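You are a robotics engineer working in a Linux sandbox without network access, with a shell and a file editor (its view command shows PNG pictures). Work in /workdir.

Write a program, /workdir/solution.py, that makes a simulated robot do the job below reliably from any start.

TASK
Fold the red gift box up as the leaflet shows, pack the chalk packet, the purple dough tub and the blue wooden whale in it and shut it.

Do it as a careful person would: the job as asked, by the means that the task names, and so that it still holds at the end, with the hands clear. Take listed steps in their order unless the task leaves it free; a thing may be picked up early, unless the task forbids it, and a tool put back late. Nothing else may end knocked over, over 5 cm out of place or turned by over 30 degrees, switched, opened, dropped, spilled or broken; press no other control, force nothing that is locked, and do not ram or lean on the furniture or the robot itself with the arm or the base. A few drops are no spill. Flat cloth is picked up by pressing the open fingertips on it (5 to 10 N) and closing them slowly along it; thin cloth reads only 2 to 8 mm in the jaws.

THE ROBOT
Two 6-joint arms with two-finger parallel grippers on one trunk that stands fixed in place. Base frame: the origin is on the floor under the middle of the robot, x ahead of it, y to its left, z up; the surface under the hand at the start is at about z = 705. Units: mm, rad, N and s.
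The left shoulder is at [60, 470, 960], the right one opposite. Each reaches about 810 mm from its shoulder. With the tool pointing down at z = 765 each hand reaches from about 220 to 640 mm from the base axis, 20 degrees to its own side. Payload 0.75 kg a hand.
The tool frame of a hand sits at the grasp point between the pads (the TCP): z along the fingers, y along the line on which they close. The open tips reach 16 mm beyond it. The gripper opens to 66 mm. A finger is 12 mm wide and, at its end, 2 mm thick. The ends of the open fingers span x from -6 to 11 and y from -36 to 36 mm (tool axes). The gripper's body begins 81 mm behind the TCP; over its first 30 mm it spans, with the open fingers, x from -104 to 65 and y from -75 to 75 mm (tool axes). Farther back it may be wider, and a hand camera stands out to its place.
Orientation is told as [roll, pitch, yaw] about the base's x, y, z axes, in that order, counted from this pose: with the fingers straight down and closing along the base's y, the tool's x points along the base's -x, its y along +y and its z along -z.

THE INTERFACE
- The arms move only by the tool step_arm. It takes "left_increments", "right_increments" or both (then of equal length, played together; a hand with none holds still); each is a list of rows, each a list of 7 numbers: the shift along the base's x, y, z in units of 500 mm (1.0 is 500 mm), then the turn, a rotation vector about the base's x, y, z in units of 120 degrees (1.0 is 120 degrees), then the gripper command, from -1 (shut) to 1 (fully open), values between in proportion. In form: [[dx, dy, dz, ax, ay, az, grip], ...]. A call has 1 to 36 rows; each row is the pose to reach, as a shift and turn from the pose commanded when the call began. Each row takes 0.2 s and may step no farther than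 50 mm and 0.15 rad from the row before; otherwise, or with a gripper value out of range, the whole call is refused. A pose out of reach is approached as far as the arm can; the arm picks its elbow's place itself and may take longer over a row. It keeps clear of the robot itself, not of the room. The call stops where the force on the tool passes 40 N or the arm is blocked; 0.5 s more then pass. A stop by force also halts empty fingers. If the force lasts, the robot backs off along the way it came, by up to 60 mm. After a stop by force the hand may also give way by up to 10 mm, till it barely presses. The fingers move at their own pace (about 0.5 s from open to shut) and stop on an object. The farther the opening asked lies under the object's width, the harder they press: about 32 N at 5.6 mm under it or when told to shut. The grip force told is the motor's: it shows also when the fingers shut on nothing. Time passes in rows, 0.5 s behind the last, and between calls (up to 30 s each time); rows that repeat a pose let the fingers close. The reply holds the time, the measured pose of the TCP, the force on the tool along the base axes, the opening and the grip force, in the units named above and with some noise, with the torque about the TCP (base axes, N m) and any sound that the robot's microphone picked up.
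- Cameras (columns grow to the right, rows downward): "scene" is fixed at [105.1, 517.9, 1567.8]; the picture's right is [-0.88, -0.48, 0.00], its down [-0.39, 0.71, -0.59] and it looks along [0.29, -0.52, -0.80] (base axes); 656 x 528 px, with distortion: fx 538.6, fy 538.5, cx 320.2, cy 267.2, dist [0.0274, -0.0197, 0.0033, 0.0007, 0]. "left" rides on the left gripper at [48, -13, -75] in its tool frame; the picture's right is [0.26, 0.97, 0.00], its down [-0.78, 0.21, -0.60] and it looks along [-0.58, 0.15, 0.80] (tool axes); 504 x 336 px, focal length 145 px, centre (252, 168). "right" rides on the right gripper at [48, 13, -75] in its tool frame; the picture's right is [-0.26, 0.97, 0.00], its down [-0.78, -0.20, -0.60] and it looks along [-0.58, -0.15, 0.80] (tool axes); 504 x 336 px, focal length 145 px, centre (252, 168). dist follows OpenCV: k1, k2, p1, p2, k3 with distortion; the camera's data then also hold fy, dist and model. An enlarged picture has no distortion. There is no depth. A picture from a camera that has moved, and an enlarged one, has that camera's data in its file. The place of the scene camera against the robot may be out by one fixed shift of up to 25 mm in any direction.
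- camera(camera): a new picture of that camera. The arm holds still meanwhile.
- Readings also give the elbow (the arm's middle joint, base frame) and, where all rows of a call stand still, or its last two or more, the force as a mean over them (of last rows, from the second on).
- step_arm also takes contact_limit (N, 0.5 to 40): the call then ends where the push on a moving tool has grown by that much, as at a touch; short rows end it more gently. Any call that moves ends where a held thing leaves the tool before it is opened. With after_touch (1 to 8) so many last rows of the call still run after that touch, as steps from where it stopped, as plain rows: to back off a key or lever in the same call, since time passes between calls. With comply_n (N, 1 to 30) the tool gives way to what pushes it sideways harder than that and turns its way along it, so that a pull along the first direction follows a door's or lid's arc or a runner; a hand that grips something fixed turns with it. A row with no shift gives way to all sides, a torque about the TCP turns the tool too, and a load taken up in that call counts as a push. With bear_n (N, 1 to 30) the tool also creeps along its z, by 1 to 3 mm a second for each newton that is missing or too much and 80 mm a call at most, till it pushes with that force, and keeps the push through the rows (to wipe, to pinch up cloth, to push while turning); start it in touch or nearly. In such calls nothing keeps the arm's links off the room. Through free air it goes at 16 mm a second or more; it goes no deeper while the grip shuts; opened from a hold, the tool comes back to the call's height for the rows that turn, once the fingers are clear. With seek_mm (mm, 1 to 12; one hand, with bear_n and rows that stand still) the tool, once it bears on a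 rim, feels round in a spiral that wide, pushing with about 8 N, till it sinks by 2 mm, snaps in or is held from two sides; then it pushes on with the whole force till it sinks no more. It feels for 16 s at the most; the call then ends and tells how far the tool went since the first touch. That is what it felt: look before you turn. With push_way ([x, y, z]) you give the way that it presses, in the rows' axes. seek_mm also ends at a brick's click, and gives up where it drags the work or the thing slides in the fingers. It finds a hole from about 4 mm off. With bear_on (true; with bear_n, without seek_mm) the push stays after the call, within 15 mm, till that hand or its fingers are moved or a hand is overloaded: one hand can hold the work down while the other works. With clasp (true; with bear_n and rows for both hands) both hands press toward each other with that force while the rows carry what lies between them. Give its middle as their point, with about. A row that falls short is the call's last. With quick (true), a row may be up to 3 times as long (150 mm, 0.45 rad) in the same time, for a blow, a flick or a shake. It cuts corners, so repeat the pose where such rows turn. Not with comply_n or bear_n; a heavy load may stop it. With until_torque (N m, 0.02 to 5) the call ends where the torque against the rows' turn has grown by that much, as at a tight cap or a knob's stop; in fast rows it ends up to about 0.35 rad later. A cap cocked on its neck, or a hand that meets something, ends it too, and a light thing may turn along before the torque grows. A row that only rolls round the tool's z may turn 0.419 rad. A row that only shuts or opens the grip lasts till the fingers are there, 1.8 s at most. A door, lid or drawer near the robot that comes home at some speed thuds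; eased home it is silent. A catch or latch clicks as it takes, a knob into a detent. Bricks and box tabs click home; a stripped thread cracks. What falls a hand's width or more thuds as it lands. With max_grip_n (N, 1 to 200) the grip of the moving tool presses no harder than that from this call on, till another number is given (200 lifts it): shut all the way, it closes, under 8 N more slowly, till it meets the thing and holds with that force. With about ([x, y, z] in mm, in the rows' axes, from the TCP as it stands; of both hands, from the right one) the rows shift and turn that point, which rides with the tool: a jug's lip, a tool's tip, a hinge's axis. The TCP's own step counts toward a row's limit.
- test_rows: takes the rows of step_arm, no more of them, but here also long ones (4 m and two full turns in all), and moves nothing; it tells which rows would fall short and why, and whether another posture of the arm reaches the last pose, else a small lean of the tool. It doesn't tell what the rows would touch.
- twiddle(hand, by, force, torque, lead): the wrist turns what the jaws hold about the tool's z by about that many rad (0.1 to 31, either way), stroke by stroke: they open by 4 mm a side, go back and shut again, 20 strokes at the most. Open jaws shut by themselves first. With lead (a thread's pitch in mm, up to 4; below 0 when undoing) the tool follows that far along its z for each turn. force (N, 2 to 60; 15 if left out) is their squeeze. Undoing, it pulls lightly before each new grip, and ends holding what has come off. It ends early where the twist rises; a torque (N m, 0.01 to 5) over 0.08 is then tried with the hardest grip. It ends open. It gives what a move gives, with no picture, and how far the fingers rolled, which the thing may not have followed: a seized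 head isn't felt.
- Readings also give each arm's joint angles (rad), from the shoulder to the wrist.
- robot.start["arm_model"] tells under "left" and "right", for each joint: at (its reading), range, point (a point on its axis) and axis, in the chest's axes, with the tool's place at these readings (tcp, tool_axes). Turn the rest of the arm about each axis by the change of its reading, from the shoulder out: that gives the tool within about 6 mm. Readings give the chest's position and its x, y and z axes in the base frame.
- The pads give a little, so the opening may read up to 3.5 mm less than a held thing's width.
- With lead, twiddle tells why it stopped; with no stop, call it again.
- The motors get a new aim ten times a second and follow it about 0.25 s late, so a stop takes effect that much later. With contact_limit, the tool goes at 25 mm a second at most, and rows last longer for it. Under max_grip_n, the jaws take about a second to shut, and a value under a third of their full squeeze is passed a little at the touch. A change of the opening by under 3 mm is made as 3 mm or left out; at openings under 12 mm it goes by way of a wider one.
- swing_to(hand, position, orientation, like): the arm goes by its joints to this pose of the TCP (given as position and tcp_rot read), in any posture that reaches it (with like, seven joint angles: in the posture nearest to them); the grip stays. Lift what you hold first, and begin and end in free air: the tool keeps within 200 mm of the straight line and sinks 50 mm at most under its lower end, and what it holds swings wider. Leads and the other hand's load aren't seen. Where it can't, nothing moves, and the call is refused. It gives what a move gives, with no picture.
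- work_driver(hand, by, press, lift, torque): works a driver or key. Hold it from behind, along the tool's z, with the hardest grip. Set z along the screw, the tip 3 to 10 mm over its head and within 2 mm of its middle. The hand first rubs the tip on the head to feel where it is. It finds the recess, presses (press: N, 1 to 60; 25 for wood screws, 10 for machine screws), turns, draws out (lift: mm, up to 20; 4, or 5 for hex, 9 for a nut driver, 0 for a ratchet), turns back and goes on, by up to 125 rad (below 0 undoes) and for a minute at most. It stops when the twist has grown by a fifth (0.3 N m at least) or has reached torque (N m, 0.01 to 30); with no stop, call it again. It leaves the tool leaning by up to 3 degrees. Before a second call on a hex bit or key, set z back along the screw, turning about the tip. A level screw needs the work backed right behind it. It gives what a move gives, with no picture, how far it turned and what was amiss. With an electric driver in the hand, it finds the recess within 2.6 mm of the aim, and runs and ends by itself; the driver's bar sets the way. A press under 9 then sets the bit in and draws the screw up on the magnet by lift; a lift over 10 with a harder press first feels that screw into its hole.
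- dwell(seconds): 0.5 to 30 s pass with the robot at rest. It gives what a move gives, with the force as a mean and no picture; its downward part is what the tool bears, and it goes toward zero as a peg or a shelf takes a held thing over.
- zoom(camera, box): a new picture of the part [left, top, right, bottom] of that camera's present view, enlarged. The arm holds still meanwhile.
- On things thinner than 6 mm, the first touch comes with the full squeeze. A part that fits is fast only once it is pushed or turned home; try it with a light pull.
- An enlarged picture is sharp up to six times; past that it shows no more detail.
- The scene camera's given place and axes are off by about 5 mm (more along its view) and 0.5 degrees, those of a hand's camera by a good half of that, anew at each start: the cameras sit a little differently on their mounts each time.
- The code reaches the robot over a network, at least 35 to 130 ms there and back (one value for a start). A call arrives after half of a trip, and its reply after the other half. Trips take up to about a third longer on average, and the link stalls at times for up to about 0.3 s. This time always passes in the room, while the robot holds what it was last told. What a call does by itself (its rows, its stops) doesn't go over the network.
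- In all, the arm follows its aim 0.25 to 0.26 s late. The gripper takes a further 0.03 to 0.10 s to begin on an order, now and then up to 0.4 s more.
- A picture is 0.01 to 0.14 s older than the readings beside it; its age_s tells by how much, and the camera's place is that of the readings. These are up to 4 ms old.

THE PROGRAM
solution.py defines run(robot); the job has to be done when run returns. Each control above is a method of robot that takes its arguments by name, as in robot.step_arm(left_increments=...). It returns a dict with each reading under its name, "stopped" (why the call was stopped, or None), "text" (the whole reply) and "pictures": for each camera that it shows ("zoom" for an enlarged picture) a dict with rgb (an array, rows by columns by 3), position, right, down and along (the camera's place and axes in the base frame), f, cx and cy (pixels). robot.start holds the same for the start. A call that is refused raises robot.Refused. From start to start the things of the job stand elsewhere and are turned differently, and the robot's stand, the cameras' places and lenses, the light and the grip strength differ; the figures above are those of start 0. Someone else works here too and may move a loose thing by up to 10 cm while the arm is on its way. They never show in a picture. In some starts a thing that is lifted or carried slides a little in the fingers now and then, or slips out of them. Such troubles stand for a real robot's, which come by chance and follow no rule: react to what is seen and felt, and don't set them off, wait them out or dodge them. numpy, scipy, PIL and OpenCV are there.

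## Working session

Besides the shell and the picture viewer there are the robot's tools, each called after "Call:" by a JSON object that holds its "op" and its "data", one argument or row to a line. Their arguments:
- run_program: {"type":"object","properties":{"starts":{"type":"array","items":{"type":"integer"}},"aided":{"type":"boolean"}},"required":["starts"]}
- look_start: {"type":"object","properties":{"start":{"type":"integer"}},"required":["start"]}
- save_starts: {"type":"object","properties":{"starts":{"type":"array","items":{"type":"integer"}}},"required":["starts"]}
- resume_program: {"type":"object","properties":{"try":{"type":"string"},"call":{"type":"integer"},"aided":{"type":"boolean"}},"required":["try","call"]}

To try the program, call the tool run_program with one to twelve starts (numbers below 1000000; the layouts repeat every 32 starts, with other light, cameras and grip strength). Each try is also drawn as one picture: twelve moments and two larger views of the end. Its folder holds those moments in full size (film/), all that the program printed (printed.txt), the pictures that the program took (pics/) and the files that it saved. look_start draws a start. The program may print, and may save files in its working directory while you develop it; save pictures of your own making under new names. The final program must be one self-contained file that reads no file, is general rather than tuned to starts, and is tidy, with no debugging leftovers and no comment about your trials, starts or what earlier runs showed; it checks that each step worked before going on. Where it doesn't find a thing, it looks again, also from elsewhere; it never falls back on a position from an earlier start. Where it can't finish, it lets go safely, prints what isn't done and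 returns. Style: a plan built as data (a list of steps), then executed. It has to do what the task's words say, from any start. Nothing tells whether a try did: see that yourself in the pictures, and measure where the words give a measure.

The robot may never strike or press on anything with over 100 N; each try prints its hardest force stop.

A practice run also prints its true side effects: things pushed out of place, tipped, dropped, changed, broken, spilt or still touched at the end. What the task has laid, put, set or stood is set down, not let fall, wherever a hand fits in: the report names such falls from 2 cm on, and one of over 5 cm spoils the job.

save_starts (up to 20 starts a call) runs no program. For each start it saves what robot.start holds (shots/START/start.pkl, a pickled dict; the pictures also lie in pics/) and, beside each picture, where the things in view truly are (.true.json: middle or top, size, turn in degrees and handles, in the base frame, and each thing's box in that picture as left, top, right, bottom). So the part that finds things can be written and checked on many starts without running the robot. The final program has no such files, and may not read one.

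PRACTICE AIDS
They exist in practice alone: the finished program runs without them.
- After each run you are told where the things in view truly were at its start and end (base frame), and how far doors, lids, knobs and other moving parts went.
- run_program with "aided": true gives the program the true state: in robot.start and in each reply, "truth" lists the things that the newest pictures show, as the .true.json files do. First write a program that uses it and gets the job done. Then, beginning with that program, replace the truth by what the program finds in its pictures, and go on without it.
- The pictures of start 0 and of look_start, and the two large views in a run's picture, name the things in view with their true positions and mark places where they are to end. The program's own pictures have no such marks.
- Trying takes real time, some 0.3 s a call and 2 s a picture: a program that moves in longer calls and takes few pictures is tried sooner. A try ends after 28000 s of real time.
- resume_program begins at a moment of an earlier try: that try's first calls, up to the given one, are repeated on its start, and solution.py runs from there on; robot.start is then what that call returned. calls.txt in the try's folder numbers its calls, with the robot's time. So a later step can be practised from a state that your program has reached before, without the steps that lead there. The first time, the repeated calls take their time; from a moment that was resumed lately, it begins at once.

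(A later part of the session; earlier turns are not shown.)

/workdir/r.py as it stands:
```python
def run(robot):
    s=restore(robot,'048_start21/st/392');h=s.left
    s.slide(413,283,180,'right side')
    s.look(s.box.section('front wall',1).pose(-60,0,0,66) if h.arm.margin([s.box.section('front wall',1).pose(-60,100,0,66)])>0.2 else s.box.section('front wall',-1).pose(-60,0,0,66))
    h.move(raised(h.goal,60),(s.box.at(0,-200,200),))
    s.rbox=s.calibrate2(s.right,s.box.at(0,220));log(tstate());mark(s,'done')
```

```bash
cd /workdir; ls; wc -l src/*.py e9.py dev.py r.py; cat mk.sh last.sh; cat src/a_base.py src/b_arm.py
```

```text
__pycache__
dev.py
e1.py
e2.py
e3.py
e4.py
e5.py
e6.py
e7.py
e8.py
e9.py
fing.py
fit0.py
fit1.py
kin.py
last.sh
lay.py
lib0.py
lib1.py
mk.sh
mont.py
off.py
old_cal.py
pics
r.py
runs
shots
solution.py
src
start0
t.py
tab.py
util.py
v
   80 src/a_base.py
  261 src/b_arm.py
   96 src/c_box.py
  170 src/d_see.py
   78 src/f_fold.py
  153 e9.py
   52 dev.py
    6 r.py
  896 total
#!/bin/bash
cd /workdir; cat src/[a-x]_*.py dev.py "$@" > solution.py; python3 -m py_compile solution.py
#!/bin/bash
R=$(ls -d /workdir/runs/* | tail -1); cat $R/log.txt | sed 's/  */ /g; s/\[ /[/g; s/ \]/]/g; s/\.0,/,/g; s/\.0\]/]/g' | sed -E "s/ (${3:-zzz})=[-0-9~]+//g" | cut -c1-${1:-260}; echo $R; ls $R/pics/*.png | tail -${2:-16} | xargs -n1 basename | sed 's/.png//' | tr '\n' ' '
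import math
import re
from itertools import takewhile

import numpy as np
import cv2
from scipy.ndimage import map_coordinates
from scipy.optimize import least_squares
from scipy.spatial.transform import Rotation

X, Y, Z = np.eye(3)
DOWN = np.diag([-1.0, 1.0, -1.0])   # tool axes with the fingers straight down
TIP = 16.0                          # fingertips beyond the TCP
OPEN = 66.0                         # widest jaw


class Failed(Exception):
    """A step could not be done."""


# ---------------------------------------------------------------- geometry

def unit(v):
    v = np.asarray(v, float)
    return v / np.linalg.norm(v)


def rot(axis, angle):
    x, y, z = axis
    k = np.array([[0, -z, y], [z, 0, -x], [-y, x, 0]])
    return np.eye(3) + math.sin(angle) * k + (1 - math.cos(angle)) * k @ k


def turn(axis, degrees):
    return rot(axis, math.radians(degrees))


def exp_rot(v):
    angle = np.linalg.norm(v)
    return np.eye(3) if angle < 1e-12 else rot(np.asarray(v) / angle, angle)


def log_rot(r):
    return Rotation.from_matrix(r).as_rotvec()


def sind(a):
    return np.sin(np.radians(a))


def cosd(a):
    return np.cos(np.radians(a))


def heading(v):
    return math.degrees(math.atan2(v[1], v[0]))


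def wrap(degrees):
    return (degrees + 180) % 360 - 180


def tool(yaw, lean_to=0.0, lean=0.0):
    """Tool axes: turned by yaw, with the wrist leaning toward the heading lean_to."""
    return turn((-sind(lean_to), cosd(lean_to), 0), lean) @ turn(Z, yaw) @ DOWN


def project(cam, points):
    d = np.asarray(points, float) - cam['position']
    depth = np.maximum(d @ cam['along'], 1.0)
    x, y = d @ cam['right'] / depth, d @ cam['down'] / depth
    if 'dist' in cam:
        k1, k2, p1, p2, k3 = cam['dist']
        r2 = np.minimum(x * x + y * y, 2)
        g = 1 + k1 * r2 + k2 * r2 ** 2 + k3 * r2 ** 3
        x, y = (x * g + 2 * p1 * x * y + p2 * (r2 + 2 * x * x),
                y * g + p1 * (r2 + 2 * y * y) + 2 * p2 * x * y)
    return np.stack([cam['cx'] + cam['f'] * x, cam['cy'] + cam.get('fy', cam['f']) * y], -1)


# ---------------------------------------------------------------- the arms

class Arm:
    """Kinematics and friction of one arm. Its angles are: swivel, shoulder, elbow, roll, pitch, roll."""

    # Lag of each joint behind its aim (rad): constant, per load, per side, per side and load.
    FRICTION = np.array([[0, 0, 4, 0], [0, 0, 8, 5], [0, 0, 6, 5], [0, 0, 3, 0], [0, 0, 4, 0], [0, 0, 5, 0]]) / 1000
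    FRICTION_SPREAD = np.array([2, 12, 3, 4]) / 1000
    STIFFNESS = np.array([350, 350, 400, 140, 140, 100])     # N m per rad

    def __init__(self, start, name):
        model = start['arm_model'][name]
        shoulder, elbow, wrist = (np.array(model['point'][j]) for j in (1, 3, 5))
        self.shoulder = shoulder + np.round(start['chest position'], -1)
        self.upper, self.fore = np.linalg.norm(elbow - shoulder), np.linalg.norm(wrist - elbow)
        self.hand = np.linalg.norm(model['tcp'] - wrist)
        self.crank = model['at'][3] - math.acos(unit(elbow - shoulder) @ unit(wrist - elbow))
        self.sense = np.sign(model['axis'][0][2])
        self.limits = np.delete(model['range'], 2, 0) + np.array([0, 1, -1, 0, 0, 0])[:, None] * self.crank
        self.offsets = np.zeros(6)      # true joint angles less the read ones
        self.mount = np.zeros(6)        # shift and turn of the hand camera on its mount
        self.side = np.zeros(6)         # the way each joint last slid, -1 to 1
        self.friction = self.FRICTION.copy()
        self.lags = []

    def chain(self, q):
        """TCP, tool axes, and a point and the axis of every joint."""
        r, p, points, axes = np.eye(3), self.shoulder, [], []
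        for axis, angle, length in zip((Z, Y, Y, Z, Y, Z), q, (0, self.upper, self.fore, 0, self.hand, 0)):
            points.append(p)
            axes.append(r @ axis)
            r = r @ rot(axis, angle)
            p = p + length * r[:, 2]
        return p, r, np.array(points), np.array(axes)

    def forward(self, q):
        return self.chain(q)[:2]

    def inverse(self, p, r, near=None):
        d = p - self.hand * r[:, 2] - self.shoulder
        bend = math.acos(np.clip((d @ d - self.upper ** 2 - self.fore ** 2) / (2 * self.upper * self.fore), -1, 1))
        tilt = math.atan2(math.hypot(d[0], d[1]), d[2]) - math.atan2(self.fore * math.sin(bend),
                                                                     self.upper + self.fore * math.cos(bend))
        swivel = math.atan2(d[1], d[0])
        m = (rot(Z, swivel) @ rot(Y, tilt + bend)).T @ r
        q = np.array([swivel, tilt, bend, math.atan2(m[1, 2], m[0, 2]), math.acos(np.clip(m[2, 2], -1, 1)),
                      math.atan2(m[2, 1], -m[2, 0])])
        if near is not None:
            q += 2 * np.pi * np.round((near - q) / (2 * np.pi))
        return q

    def margin(self, poses):
        """How far (rad) a path keeps from the joint limits, full stretch and the straight wrist."""
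        q, worst = None, 1.0
        for p, r, *_ in poses:
            q = self.inverse(p, r, q)
            read = q - self.offsets
            worst = min(worst, (read - self.limits[:, 0]).min(), (self.limits[:, 1] - read).min(),
                        read[2] - 0.2, 2 * (read[4] - 0.1))
        return worst

    def robot_angles(self, q):
        s = self.sense
        return [float(v) for v in (s * q[0], q[1] - self.crank, 0, q[2] + self.crank, s * q[3], q[4], s * q[5])]

    def friction_terms(self, q, side):
        p, r, points, axes = self.chain(q)
        masses = [((points[1] + points[2]) / 2, 1), ((points[2] + points[4]) / 2, 3),
                  (p - 120 * r[:, 2] - 10 * r[:, 0], 5)]
        load = 0.0012 * sum(np.sum(axes * np.cross(c - points, -Z), 1) * (np.arange(6) <= last) for c, last in masses)
        return np.stack([np.ones(6), load, side, side * np.abs(load)], 1)

    def lag(self, q, side):
        return np.sum(self.friction_terms(q, side) * self.friction, 1)

    def give(self, q, force):
        """How far the joints give when the fingertips exert this force."""
        p, r, points, axes = self.chain(q)
        return np.cross(axes, p + TIP * r[:, 2] - points) @ force / 1000 / self.STIFFNESS

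    def learn(self, q, side, lag, slid):
        """Refit the friction to the lags seen after free moves, the latest counting most."""
        self.lags = self.lags[-59:] + [(self.friction_terms(q, side), lag, slid)]
        terms, lags, used = (np.array(v) for v in zip(*self.lags))
        weights = used * 0.93 ** np.arange(len(lags))[::-1, None] / 0.0015 ** 2
        for j in range(6):
            f, w = terms[:, j], weights[:, j]
            self.friction[j] = self.FRICTION[j] + np.linalg.solve(
                f.T @ (f * w[:, None]) + np.diag(self.FRICTION_SPREAD ** -2),
                f.T @ (w * (lags[:, j] - f @ self.FRICTION[j])))

    def camera(self, picture, offsets=None, mount=None):
        """The picture with its camera where it truly was."""
        offsets = self.offsets if offsets is None else offsets
        mount = self.mount if mount is None else mount
        p, r = self.forward(picture['angles'])
        true_p, true_r = self.forward(picture['angles'] + offsets)
        m = true_r @ exp_rot(mount[3:]) @ r.T
        return dict(picture, position=true_p + true_r @ (r.T @ (picture['position'] - p) + mount[:3]),
                    **{k: m @ picture[k] for k in ('right', 'down', 'along')})


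class Hand:
    """Moves one hand through poses (TCP, tool axes, jaw gap) given as they truly are."""

    def __init__(self, session, name):
        self.session, self.name = session, name
        self.arm = Arm(session.last, name)
        self.aim = self.read()          # the pose that the robot has been told
        self.goal = (*self.read(), self.gap)

    def reading(self, key):
        return self.session.last[f'{self.name}_{key}']

    @property
    def gap(self):
        return self.reading('finger_gap')

    @property
    def squeeze(self):
        return self.reading('gripper_force')

    def read(self):
        return np.array(self.reading('position')), Rotation.from_euler('xyz', self.reading('tcp_rot')).as_matrix() @ DOWN

    def angles(self):
        near = np.delete(self.reading('joint angles'), 2) * [self.arm.sense, 1, 1, self.arm.sense, 1, self.arm.sense]
        return self.arm.inverse(*self.read(), near)

    def pose(self):
        return self.arm.forward(self.angles() + self.arm.offsets)

    def picture(self):
        self.session.call('dwell', seconds=0.5)
        shot = self.session.call('camera', camera=self.name)['pictures'][self.name]
        return dict(shot, angles=self.angles(), gap=self.gap)

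    def swing(self, p, r):
        """Go by the joints through free air. This also makes the aim known exactly."""
        q = self.arm.inverse(p, r) - self.arm.offsets
        before = self.angles()
        self.aim = self.arm.forward(q)
        self.session.call('swing_to', hand=self.name, position=self.aim[0].tolist(), like=self.arm.robot_angles(q),
                          orientation=Rotation.from_matrix(self.aim[1] @ DOWN).as_euler('xyz').tolist())
        self.arm.side = np.clip(self.arm.side + (self.angles() - before) / 0.001, -1, 1)
        self.goal = (*self.pose(), self.goal[2])

    def path(self, waypoints, step=30.0, swivel=0.09):
        """Poses along straight lines through the waypoints; None keeps that part of the pose."""
        (p, r, g), poses = self.goal, []
        for waypoint in waypoints:
            p2, r2, g2 = (old if new is None else new for old, new in zip((p, r, g), (*waypoint, None, None)))
            v = log_rot(r2 @ r.T)
            n = max(1, math.ceil(np.linalg.norm(p2 - p) / step), math.ceil(np.linalg.norm(v) / swivel))
            poses += [(p + (p2 - p) * t, exp_rot(v * t) @ r, g + (g2 - g) * t) for t in np.arange(1, n + 1) / n]
            p, r, g = np.asarray(p2, float), r2, g2
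        return poses

    def rows(self, poses, pushes):
        """For each pose, joint aims that lead it by the joints' lag and give, in steps that the robot takes."""
        arm, rows = self.arm, []
        q, side, told = self.angles() + arm.offsets, arm.side, arm.inverse(*self.aim, self.angles())
        for index, (pose, push) in enumerate(zip(poses, pushes)):
            new = arm.inverse(*pose[:2], q)
            side = np.clip(side + (new - q) / 0.001, -1, 1)
            aim = new - arm.offsets + arm.lag(new, side) + arm.give(new, -push * Z)
            (p, r), (p2, r2) = arm.forward(told), arm.forward(aim)
            n = math.ceil(max(1, np.linalg.norm(p2 - p) / 45, np.linalg.norm(log_rot(r2 @ r.T)) / 0.135,
                              np.abs(aim - told).max() / 0.2))
            rows += [dict(index=index, goal=pose, angles=told + (aim - told) * k / n, side=side,
                          slid=np.abs(new - q) > 0.004) for k in range(1, n + 1)]
            q, told = new, aim
        return rows

    def increment(self, row):
        (p0, r0), (p, r) = self.aim, self.arm.forward(row['angles'])
        return [*((p - p0) / 500).tolist(), *(log_rot(r @ r0.T) / math.radians(120)).tolist(),
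                float(np.clip(2 * row['goal'][2] / OPEN - 1, -1, 1))]

    def arrive(self, row):
        self.aim, self.goal, self.arm.side = self.arm.forward(row['angles']), row['goal'], row['side']

    def halt(self, before, gap, why):
        """Take note of where a stop has left the hand."""
        self.arm.side = np.clip(self.arm.side + (self.angles() - before) / 0.001, -1, 1)
        self.goal = (*self.pose(), gap)
        self.aim = self.arm.forward(self.angles() + self.arm.lag(self.angles(), self.arm.side) * ('measured one' not in why))

    def play(self, poses, push=0.0, free=False, carrying=False, **options):
        """Run through the poses, pressing down with push (N). Returns why the robot stopped early, or None."""
        pushes = np.broadcast_to(push, len(poses))
        rows = self.rows(poses, pushes)
        while rows:
            increments = list(takewhile(lambda v: np.linalg.norm(v[3:6]) < 1, map(self.increment, rows[:36])))
            last, before = rows[len(increments) - 1], self.angles()
            stopped = self.session.call('step_arm', **{f'{self.name}_increments': increments}, **options)['stopped']
            if stopped:
                at = re.search(r'row (\d+)', stopped)
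                last = rows[min(int(at[1]), len(increments)) - 1] if at else last
                self.halt(before, last['goal'][2], stopped)
                if carrying or 'left the tool' not in stopped:
                    return stopped
                rest = last['index'] + 1        # card that slides out of the jaws is no reason to stop
                return self.play(poses[rest:], pushes[rest:], **options)
            self.arrive(last)
            rows = rows[len(increments):]
            if free:
                self.arm.learn(self.angles(), last['side'], last['angles'] - self.angles(), last['slid'])
        return None

    def move(self, *waypoints, step=30.0, swivel=0.09, **options):
        return self.play(self.path(waypoints, step, swivel), **options)

    def fly(self, *waypoints, within=None):
        """Move through free air, easing in; with a tolerance, trim what error is left."""
        poses = [self.goal] + self.path(waypoints)
        (p, r, _), (p2, r2, g) = poses[-2:]
        v = log_rot(r2 @ r.T)
        stopped = self.play(poses[1:-1] + [(p + (p2 - p) * t, exp_rot(v * t) @ r, g) for t in (0.6, 0.85, 1)], free=True)
        for _ in range(2):
            if stopped or within is None or np.linalg.norm(self.pose()[0] - p2) < within:
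                break
            self.aim = self.arm.forward(self.angles() + self.arm.lag(self.angles(), self.arm.side))
            stopped = self.play([self.goal] * 2)
        return stopped

    def touch(self, depth, force=5):
        """Sink slowly by up to depth. True if the hand met something."""
        return self.move((self.goal[0] - depth * Z,), step=0.7, contact_limit=force) is not None


def play_together(tracks):
    """Run both hands through their poses, which lie close together, in step. Returns why they stopped early, or None."""
    session = next(iter(tracks)).session
    rows = {hand: hand.rows(poses, np.zeros(len(poses))) for hand, poses in tracks.items()}
    count = max(map(len, rows.values()))
    for first in range(0, count, 36):
        part = {hand: (own + own[-1:] * count)[first:min(count, first + 36)] for hand, own in rows.items()}
        before = {hand: hand.angles() for hand in tracks}
        stopped = session.call('step_arm', **{f'{hand.name}_increments': [hand.increment(row) for row in own]
                                              for hand, own in part.items()})['stopped']
        for hand, own in part.items():
            hand.halt(before[hand], own[-1]['goal'][2], stopped) if stopped else hand.arrive(own[-1])
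        if stopped:
            return stopped
    return None


class Session:
    """The robot with its latest readings."""

    def __init__(self, robot):
        self.robot, self.last = robot, robot.start

    def call(self, name, **arguments):
        reply = getattr(self.robot, name)(**arguments)
        if 'left_position' in reply:
            self.last = reply
        return reply
```

```bash
cd /workdir; cat src/c_box.py src/d_see.py src/f_fold.py
```

```text
# ---------------------------------------------------------------- the box

CARD = 3.0      # thickness


def box_panels():
    """name: (parent, a point of its crease, direction away from the crease, outline), on the flat blank.

    The origin is the middle of the floor and y points toward the lid."""
    def both(half):
        return half + [(-x, y) for x, y in half[::-1]]

    panels = {
        'floor': (None, (0, 0), (1, 0), both([(91.5, -76.6), (91.5, 76.6)])),
        'front wall': ('floor', (0, -76.6), (0, -1), both([(93.5, -127.7), (93.5, -76.6)])),
        'wall top': ('front wall', (0, -127.7), (0, -1), both([(89, -134.5), (89, -127.7)])),
        'inner wall': ('wall top', (0, -134.5), (0, -1),
                       both([(33, -185), (35, -188), (65, -188), (67, -185), (86, -185), (89, -134.5)])),
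        'back wall': ('floor', (0, 76.6), (0, 1), both([(93.5, 76.6), (93.5, 127.6)])),
        'lid': ('back wall', (0, 127.6), (0, 1), both([(87.2, 127.6), (87.2, 270.7)])),
        'lid flap': ('lid', (0, 270.7), (0, 1), both([(82, 270.7), (70.5, 314)])),
    }
    for side, s in (('right', 1), ('left', -1)):
        def placed(outline, t=1):
            return [(s * x, t * y) for x, y in outline][::s * t]

        panels[f'{side} side'] = ('floor', (91.5 * s, 0), (s, 0),
                                  placed([(91.5, -73.2), (143, -73.2), (143, 73.2), (91.5, 73.2)]))
        for end, t in (('front', -1), ('back', 1)):
            panels[f'{side} {end} ear'] = (f'{side} side', (118 * s, 73.2 * t), (0, t),
                                           placed([(95, 73.2), (141, 73.2), (141, 113.5), (131, 133), (95, 133)], t))
        panels[f'{side} lid wing'] = ('lid', (87.2 * s, 212), (s, 0),
                                      placed([(87.2, 135), (100, 142), (112, 153), (130, 182), (130, 248), (87.2, 264)]))
    return {name: (parent, np.array([*at, CARD / 2]), np.array([*out, 0.0]), np.array(outline, float))
            for name, (parent, at, out, outline) in panels.items()}


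PANELS = box_panels()


def lineage(name):
    return [name] + lineage(PANELS[name][0]) if name else []


def panel_length(name):
    _, at, out, outline = PANELS[name]
    return np.sort((outline - at[:2]) @ out[:2])[-1 - 4 * (name == 'inner wall')]


class Box:
    """Where the box stands and how far each crease is bent (degrees)."""

    def __init__(self, origin, axes, bends=None):
        self.origin, self.axes = np.array(origin, float), axes
        self.bends = dict.fromkeys(PANELS, 0.0) | (bends or {})

    def frames(self):
        """For each panel, the turn and shift that take it from the flat blank to the room."""
        frames = {None: (self.axes, self.origin)}
        for name, (parent, at, out, _) in PANELS.items():
            r, t = frames[parent]
            bend = turn((out[1], -out[0], 0), self.bends[name])
            frames[name] = (r @ bend, t + r @ (at - bend @ at))
        return frames

    def at(self, x, y, z=0.0):
        return self.origin + self.axes @ (x, y, z)

    def section(self, name, flip=1, along=0.0):
        """The plane across a crease whose parent panel lies flat."""
        _, at, out, _ = PANELS[name]
        return Section(self.at(*at[:2]) + along * self.axes @ np.cross(Z, out), self.axes @ out, self.axes[:, 2], flip)


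class Section:
    """A plane across a crease: e points outward from the crease, h up from the table.

    The jaws close in this plane; roll lifts the outer finger above the inner one."""

    def __init__(self, origin, out, up, flip):
        self.origin, self.out, self.up, self.flip = origin, out, up, flip

    def point(self, e, h):
        return self.origin + e * self.out + h * self.up

    def pose(self, e, h, roll, gap, finger=-1):
        """The pose with the tip of the inner finger (-1), the outer one (1) or their middle (0) at (e, h)."""
        across = self.out * cosd(roll) + self.up * sind(roll)
        z = self.out * sind(roll) - self.up * cosd(roll)
        y = across * self.flip
        return self.point(e, h) - finger * across * gap / 2 - TIP * z, np.stack([np.cross(y, z), y, z], 1), gap

    def local(self, p):
        return np.array([(p - self.origin) @ self.out, (p - self.origin) @ self.up])


# ---------------------------------------------------------------- seeing the fingers and the box

def profiles(image, centres, normals, reach):
    """The image sampled every quarter pixel along a short line through each centre."""
    steps = np.arange(-reach, reach + 0.01, 0.25)
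    q = centres[:, None] + normals[:, None] * steps[:, None] - 0.5
    return steps, map_coordinates(image, [q[..., 1], q[..., 0]], order=1, cval=np.nan)


def step_place(values, first, width):
    """Where, in samples from first, a profile makes its step within the given width."""
    part = np.take_along_axis(values, np.clip(first[:, None] + np.arange(width + 1), 0, values.shape[1] - 1), 1)
    share = (part[:, -1:] - part) / (part[:, -1:] - part[:, :1] + 1e-6)
    return np.clip(share, -0.2, 1.2).sum(1) - 0.5


def image_normals(cam, points, tangents, outward):
    p = project(cam, points)
    t = project(cam, points + tangents) - p
    n = np.c_[t[:, 1], -t[:, 0]] / (np.linalg.norm(t, axis=1)[:, None] + 1e-9)
    return p, n * np.sign(np.sum(n * (project(cam, points + outward) - p), 1))[:, None]


# Outline edges of an open finger (tool axes, y from its pad): from, to, outward, points.
FINGER_EDGES = [((-4.1, 0.7, 8), (-19.9, 4.9, -37), (-1, 0, 0), 14),
                ((8.7, 3.8, 13), (14.4, 14.9, -14), (0, 1, 0), 14),
                ((0, 0, 15.9), (5, 0, 15.9), (0, 0, 1), 5)]


def find_mount(arm, pictures):
    """How the hand camera sits on its mount, from where it sees its own fingers."""
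    spread = np.r_[2.5, 2.5, 2.5, np.radians([0.25] * 3)]
    views = []
    for picture in pictures:
        p, r = arm.forward(picture['angles'])
        edges = [(np.linspace(a, b, n) + Y * picture['gap'] / 2, np.tile(unit(np.subtract(b, a)), (n, 1)),
                  np.tile(out, (n, 1))) for a, b, out, n in FINGER_EDGES]
        points, tangents, outward = (np.vstack([v * (1, s, 1) for v in part for s in (1, -1)]) @ r.T for part in zip(*edges))
        views.append((picture, picture['rgb'].mean(2) + 10, points + p, tangents, outward))
    x = np.zeros(6)
    for reach in (12, 8, 6, 4, 3, 3):
        found = []
        for picture, grey, points, tangents, outward in views:
            p, n = image_normals(arm.camera(picture, np.zeros(6), x * spread), points, tangents, outward)
            steps, v = profiles(grey, p, n, reach + 1)
            rise = np.nan_to_num(np.log(v[:, 8:] / v[:, :-8]))
            k = rise.argmax(1)
            place = np.clip(np.nan_to_num(steps[k] + (step_place(v, k - 3, 14) - 3) / 4), -reach, reach)
            found.append((picture, points, p + n * place[:, None], n * (rise.max(1) > 0.15)[:, None]))

        def misfit(x):
            return np.concatenate([np.sum((project(arm.camera(picture, np.zeros(6), x * spread), points) - e) * n, 1)
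                                   for picture, points, e, n in found] + [0.4 * x])

        x = least_squares(misfit, x, loss='cauchy', f_scale=max(0.4, reach / 6), max_nfev=8).x
    return x * spread


def outline_samples():
    """For each panel: points along its outline, with their tangents and outward normals."""
    samples = {}
    for name, (_, _, _, outline) in PANELS.items():
        rows = []
        for a, b in zip(outline, np.roll(outline, -1, 0)):
            length, t = np.linalg.norm(b - a), unit(b - a)
            if length > 20:
                rows += [[*(a + s * t), 0, *t, 0, t[1], -t[0], 0] for s in np.linspace(3, length - 3, int(length / 4))]
        samples[name] = np.array(rows).reshape(-1, 3, 3).transpose(1, 0, 2)
    return samples


SAMPLES = outline_samples()
HULLS = {name: cv2.convexHull(panel[3].astype('f4'))[:, 0].astype(float) for name, panel in PANELS.items()}


def first_card(frames, eye, points):
    """How far along each ray from the eye the card is first met (1 is at the point), or infinity."""
    nearest = np.full(len(points), np.inf)
    for name, hull in HULLS.items():
        r, t = frames[name]
        start, ray = (eye - t) @ r, (points - eye) @ r
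        far = (CARD / 2 - start[2]) / (ray[:, 2] + 1e-9)
        offset = (start[:2] + far[:, None] * ray[:, :2])[:, None] - hull
        edge = np.roll(hull, -1, 0) - hull
        inside = (edge[:, 0] * offset[..., 1] - edge[:, 1] * offset[..., 0] >= 0).all(1)
        nearest = np.where(inside & (far > 0), np.minimum(nearest, far), nearest)
    return nearest


def silhouette(box, cam):
    """Points of the box's outline against its surroundings: place, panel, pixel and outward normal there."""
    frames, eye, parts = box.frames(), cam['position'], []
    for index, (name, (flat, tangents, normals)) in enumerate(SAMPLES.items()):
        r, t = frames[name]
        view = (eye - t) @ r - flat
        upper = (np.sum(view * normals, 1) > 0) != (view[:, 2] > CARD / 2)
        parts.append(((flat + CARD * upper[:, None] * Z) @ r.T + t, tangents @ r.T,
                      (normals + (2 * upper[:, None] - 1) * Z) @ r.T, np.full(len(flat), index)))
    points, tangents, outward, panel = (np.concatenate(v) for v in zip(*parts))
    aside = np.cross(points - eye, tangents)
    aside *= (np.sign(np.sum(aside * outward, 1)) / (np.linalg.norm(aside, axis=1) + 1e-9))[:, None]
    depth = (points - eye) @ cam['along']
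    p, n = image_normals(cam, points, tangents, aside)
    keep = (depth > 25) & (p > 4).all(1) & (p < np.array(cam['rgb'].shape[1::-1]) - 4).all(1)
    for pixels in (1, 4):
        keep[keep] = np.isinf(first_card(frames, eye, (points + aside * (pixels * depth / cam['f'])[:, None])[keep]))
    return points[keep], panel[keep], p[keep], n[keep]


def redness(rgb):
    r, g, b = (rgb[..., c].astype('f4') for c in range(3))
    return (r - np.maximum(g, b)) / (r + g + 12)


def card_edges(cam, p, n, reach):
    """Along each normal, how far off red card gives way to something lighter; nan where it doesn't."""
    steps, green = profiles(cam['rgb'][..., 1].astype('f4') + 6, p, n, min(40, math.ceil(reach.max())) + 5)
    red = profiles(cam['red'], p, n, steps[-1])[1]
    inner = np.fmax(red[:, :-40], red[:, 12:-28])
    rise = np.log(green[:, 24:-16] / green[:, 16:-24]) * (inner > 0.22) * (red[:, 30:-10] < 0.5 * inner)
    off = steps[20:-20] / reach[:, None]
    rise = np.nan_to_num(rise) * (np.abs(off) <= 1)
    k = (rise * (1 - 0.4 * off ** 2)).argmax(1)
    place = steps[k + 14] + step_place(green, k + 14, 12) / 4
    return np.where(rise[np.arange(len(k)), k] > 0.2, place, np.nan)


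def fit_box(box, cams, pose_spread, bend_spread):
    """The box that best matches the pictures, given how far its pose (mm, degrees) and bends may be off.

    Also gives, for each loose bend, how uncertain it remains, and the share of the outline that was found."""
    names, loose = list(PANELS), list(bend_spread)
    cams = [dict(cam, red=redness(cam['rgb'])) for cam in cams]
    spread = np.r_[pose_spread, list(bend_spread.values())]
    moved_by = np.array([[hinge in lineage(name) for hinge in loose] for name in names])
    x, doubt = np.zeros(len(spread)), np.eye(len(spread))

    def state():
        v = x * spread
        return Box(box.origin + v[:3], exp_rot(np.radians(v[3:6])) @ box.axes,
                   box.bends | {name: box.bends[name] + d for name, d in zip(loose, v[6:])})

    for slack in (1, 1, 0.7, 0.5, 0.3, 0.15, 0.08, 0.04, 0.02, 0.02):
        now, rows = state(), []
        frames = now.frames()
        for cam in cams:
            points, panel, p, n = silhouette(now, cam)
            if not len(p):
                continue
            pull = np.stack([np.sum((project(cam, points + 0.1 * axis) - p) * n, 1) * 10 for axis in (X, Y, Z)], 1)
            columns = [pull, np.radians(np.cross(points - now.origin, pull))]
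            for j, name in enumerate(loose):
                (r, t), (_, at, out, _) = frames[name], PANELS[name]
                columns.append(np.radians(np.cross(points - r @ at - t, pull) @ r @ np.cross(out, Z) * moved_by[panel, j]))
            slope = np.column_stack(columns) * spread
            reach = 2 + 2.5 * np.sqrt(np.sum((slope @ doubt) * slope, 1) + slack ** 2 * np.sum(slope ** 2, 1))
            rows.append((slope, card_edges(cam, p, n, reach), reach, panel))
        if not rows:
            return box, dict(bend_spread), 0.0
        slope, off, reach, panel = (np.concatenate(v) for v in zip(*rows))
        seen, change = np.isfinite(off), np.zeros(len(x))
        slope, off, scale = slope[seen], off[seen], np.clip(reach[seen], 0, 40) / 4
        for _ in range(4):
            weight = 0.25 / (scale ** 2 + (off - slope @ change) ** 2)
            doubt = np.linalg.inv(slope.T @ (slope * weight[:, None]) + np.eye(len(x)))
            change = doubt @ (slope.T @ (off * weight) - x)
        x += change
    return state(), dict(zip(loose, (np.sqrt(np.diag(doubt)) * spread)[6:])), np.sum(np.abs(off) < 1) / len(seen)


# ---------------------------------------------------------------- folding

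TAPER = 0.093       # the pads lean apart behind their tips by this much per mm
SQUARE = -1.5       # roll at which one tip is on the card and the other just over the table
FULL_ROLL = 47.0
BEAR = dict(bear_n=13, push_way=[0, 0, -1])


def set_after(peak):
    """The bend that a crease keeps once it has been bent this far."""
    return max(0.0, 0.6 * (peak - 17))


class Flap:
    """A panel seen along its crease. A narrow strip between two creases may come before it and takes half the bend."""

    def __init__(self, length, strip=0.0):
        self.length, self.strip = length, strip

    def point(self, bend, share=1.0):
        """The point of its outer face at this share of its length."""
        along, normal = np.array([cosd(bend), sind(bend)]), np.array([sind(bend), -cosd(bend)])
        root = self.strip * np.array([cosd(bend / 2), sind(bend / 2)]) + (0, CARD / 2)
        return root + share * self.length * along + CARD / 2 * normal

    def jaw_gap(self, bend, roll, anchor):
        """The gap at which the outer finger meets it while the inner one stands at anchor."""
        across, up = np.array([cosd(roll), sind(roll)]), np.array([-sind(roll), cosd(roll)])
        edge, normal = self.point(bend) - (anchor, CARD), np.array([sind(bend), -cosd(bend)])
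        return edge @ (across - TAPER * up) if bend < roll + 85 else (edge @ normal) / (across @ normal)

    def course(self, bend, most, inmost):
        """Where the inner finger stands, and the (bend, roll) by which the outer one lifts it as far as it can.

        A low flap's edge sticks on the pad and rises with the roll; a steep one slides and can be shut in the jaws."""
        e, h = self.point(bend)
        anchor = max(inmost, e - TAPER * h - OPEN + 4)
        held_at = (self.point(bend) - (anchor, CARD)) @ (-sind(SQUARE), cosd(SQUARE))
        roll, course = SQUARE, [(bend, SQUARE)]
        while bend - roll < 42 and roll < (FULL_ROLL if held_at > 8 else 38) and bend < most:
            bend += 3
            edge = self.point(bend) - (anchor, CARD)
            roll = min(FULL_ROLL, heading(edge) - math.degrees(math.asin(held_at / np.linalg.norm(edge))))
            course.append((bend, roll))
        while bend - roll >= 42 and bend < most:
            bend = min(most, bend + 5)
            roll = min(roll + 3.5, FULL_ROLL, heading(self.point(bend, 0.75) - (anchor, CARD)))
            course.append((bend, roll))
        return anchor, course


def leaned(pose, pivot, change):
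    """The pose turned about a point."""
    return (pivot + change @ (pose[0] - pivot), change @ pose[1], *pose[2:])


def ear_poses(box, name, flip, most=140):
    """One finger stands inside the corner, where it backs the side, and the other sweeps the ear round against it."""
    side, _, out, _ = PANELS[name]
    inward, ahead = -box.axes @ PANELS[side][2], box.axes @ out
    anchor = np.array([17.0, -30.0])
    foot = box.at(PANELS[side][1][0], PANELS[name][1][1], CARD) + anchor[0] * inward + anchor[1] * ahead
    overhang = 50 * cosd(box.bends[side]) - 30 * sind(min(0, box.bends[name]))
    swings = np.arange(25, 70)
    clear = anchor[0] - (OPEN + 4) * sind(swings) + 19 * cosd(swings) < -overhang - 8
    first = swings[np.argmax(clear)] if clear.any() else swings[-1]
    tips = [anchor + OPEN * np.array([-sind(first), cosd(first)])]
    for bend in np.linspace(0, most, 15):
        radius = 28 + 4 * bend / 140
        tips.append(radius * np.array([sind(bend), cosd(bend)]) + CARD / 2 * np.array([-cosd(bend), sind(bend)]))
    return [Section(foot, unit(u * inward + v * ahead), box.axes[:, 2], flip).pose(0, 0, 3.5, min(OPEN, math.hypot(u, v)))
            for u, v in tips - anchor]


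def raised(pose, by):
    return (pose[0] + by * Z, *pose[1:])
```

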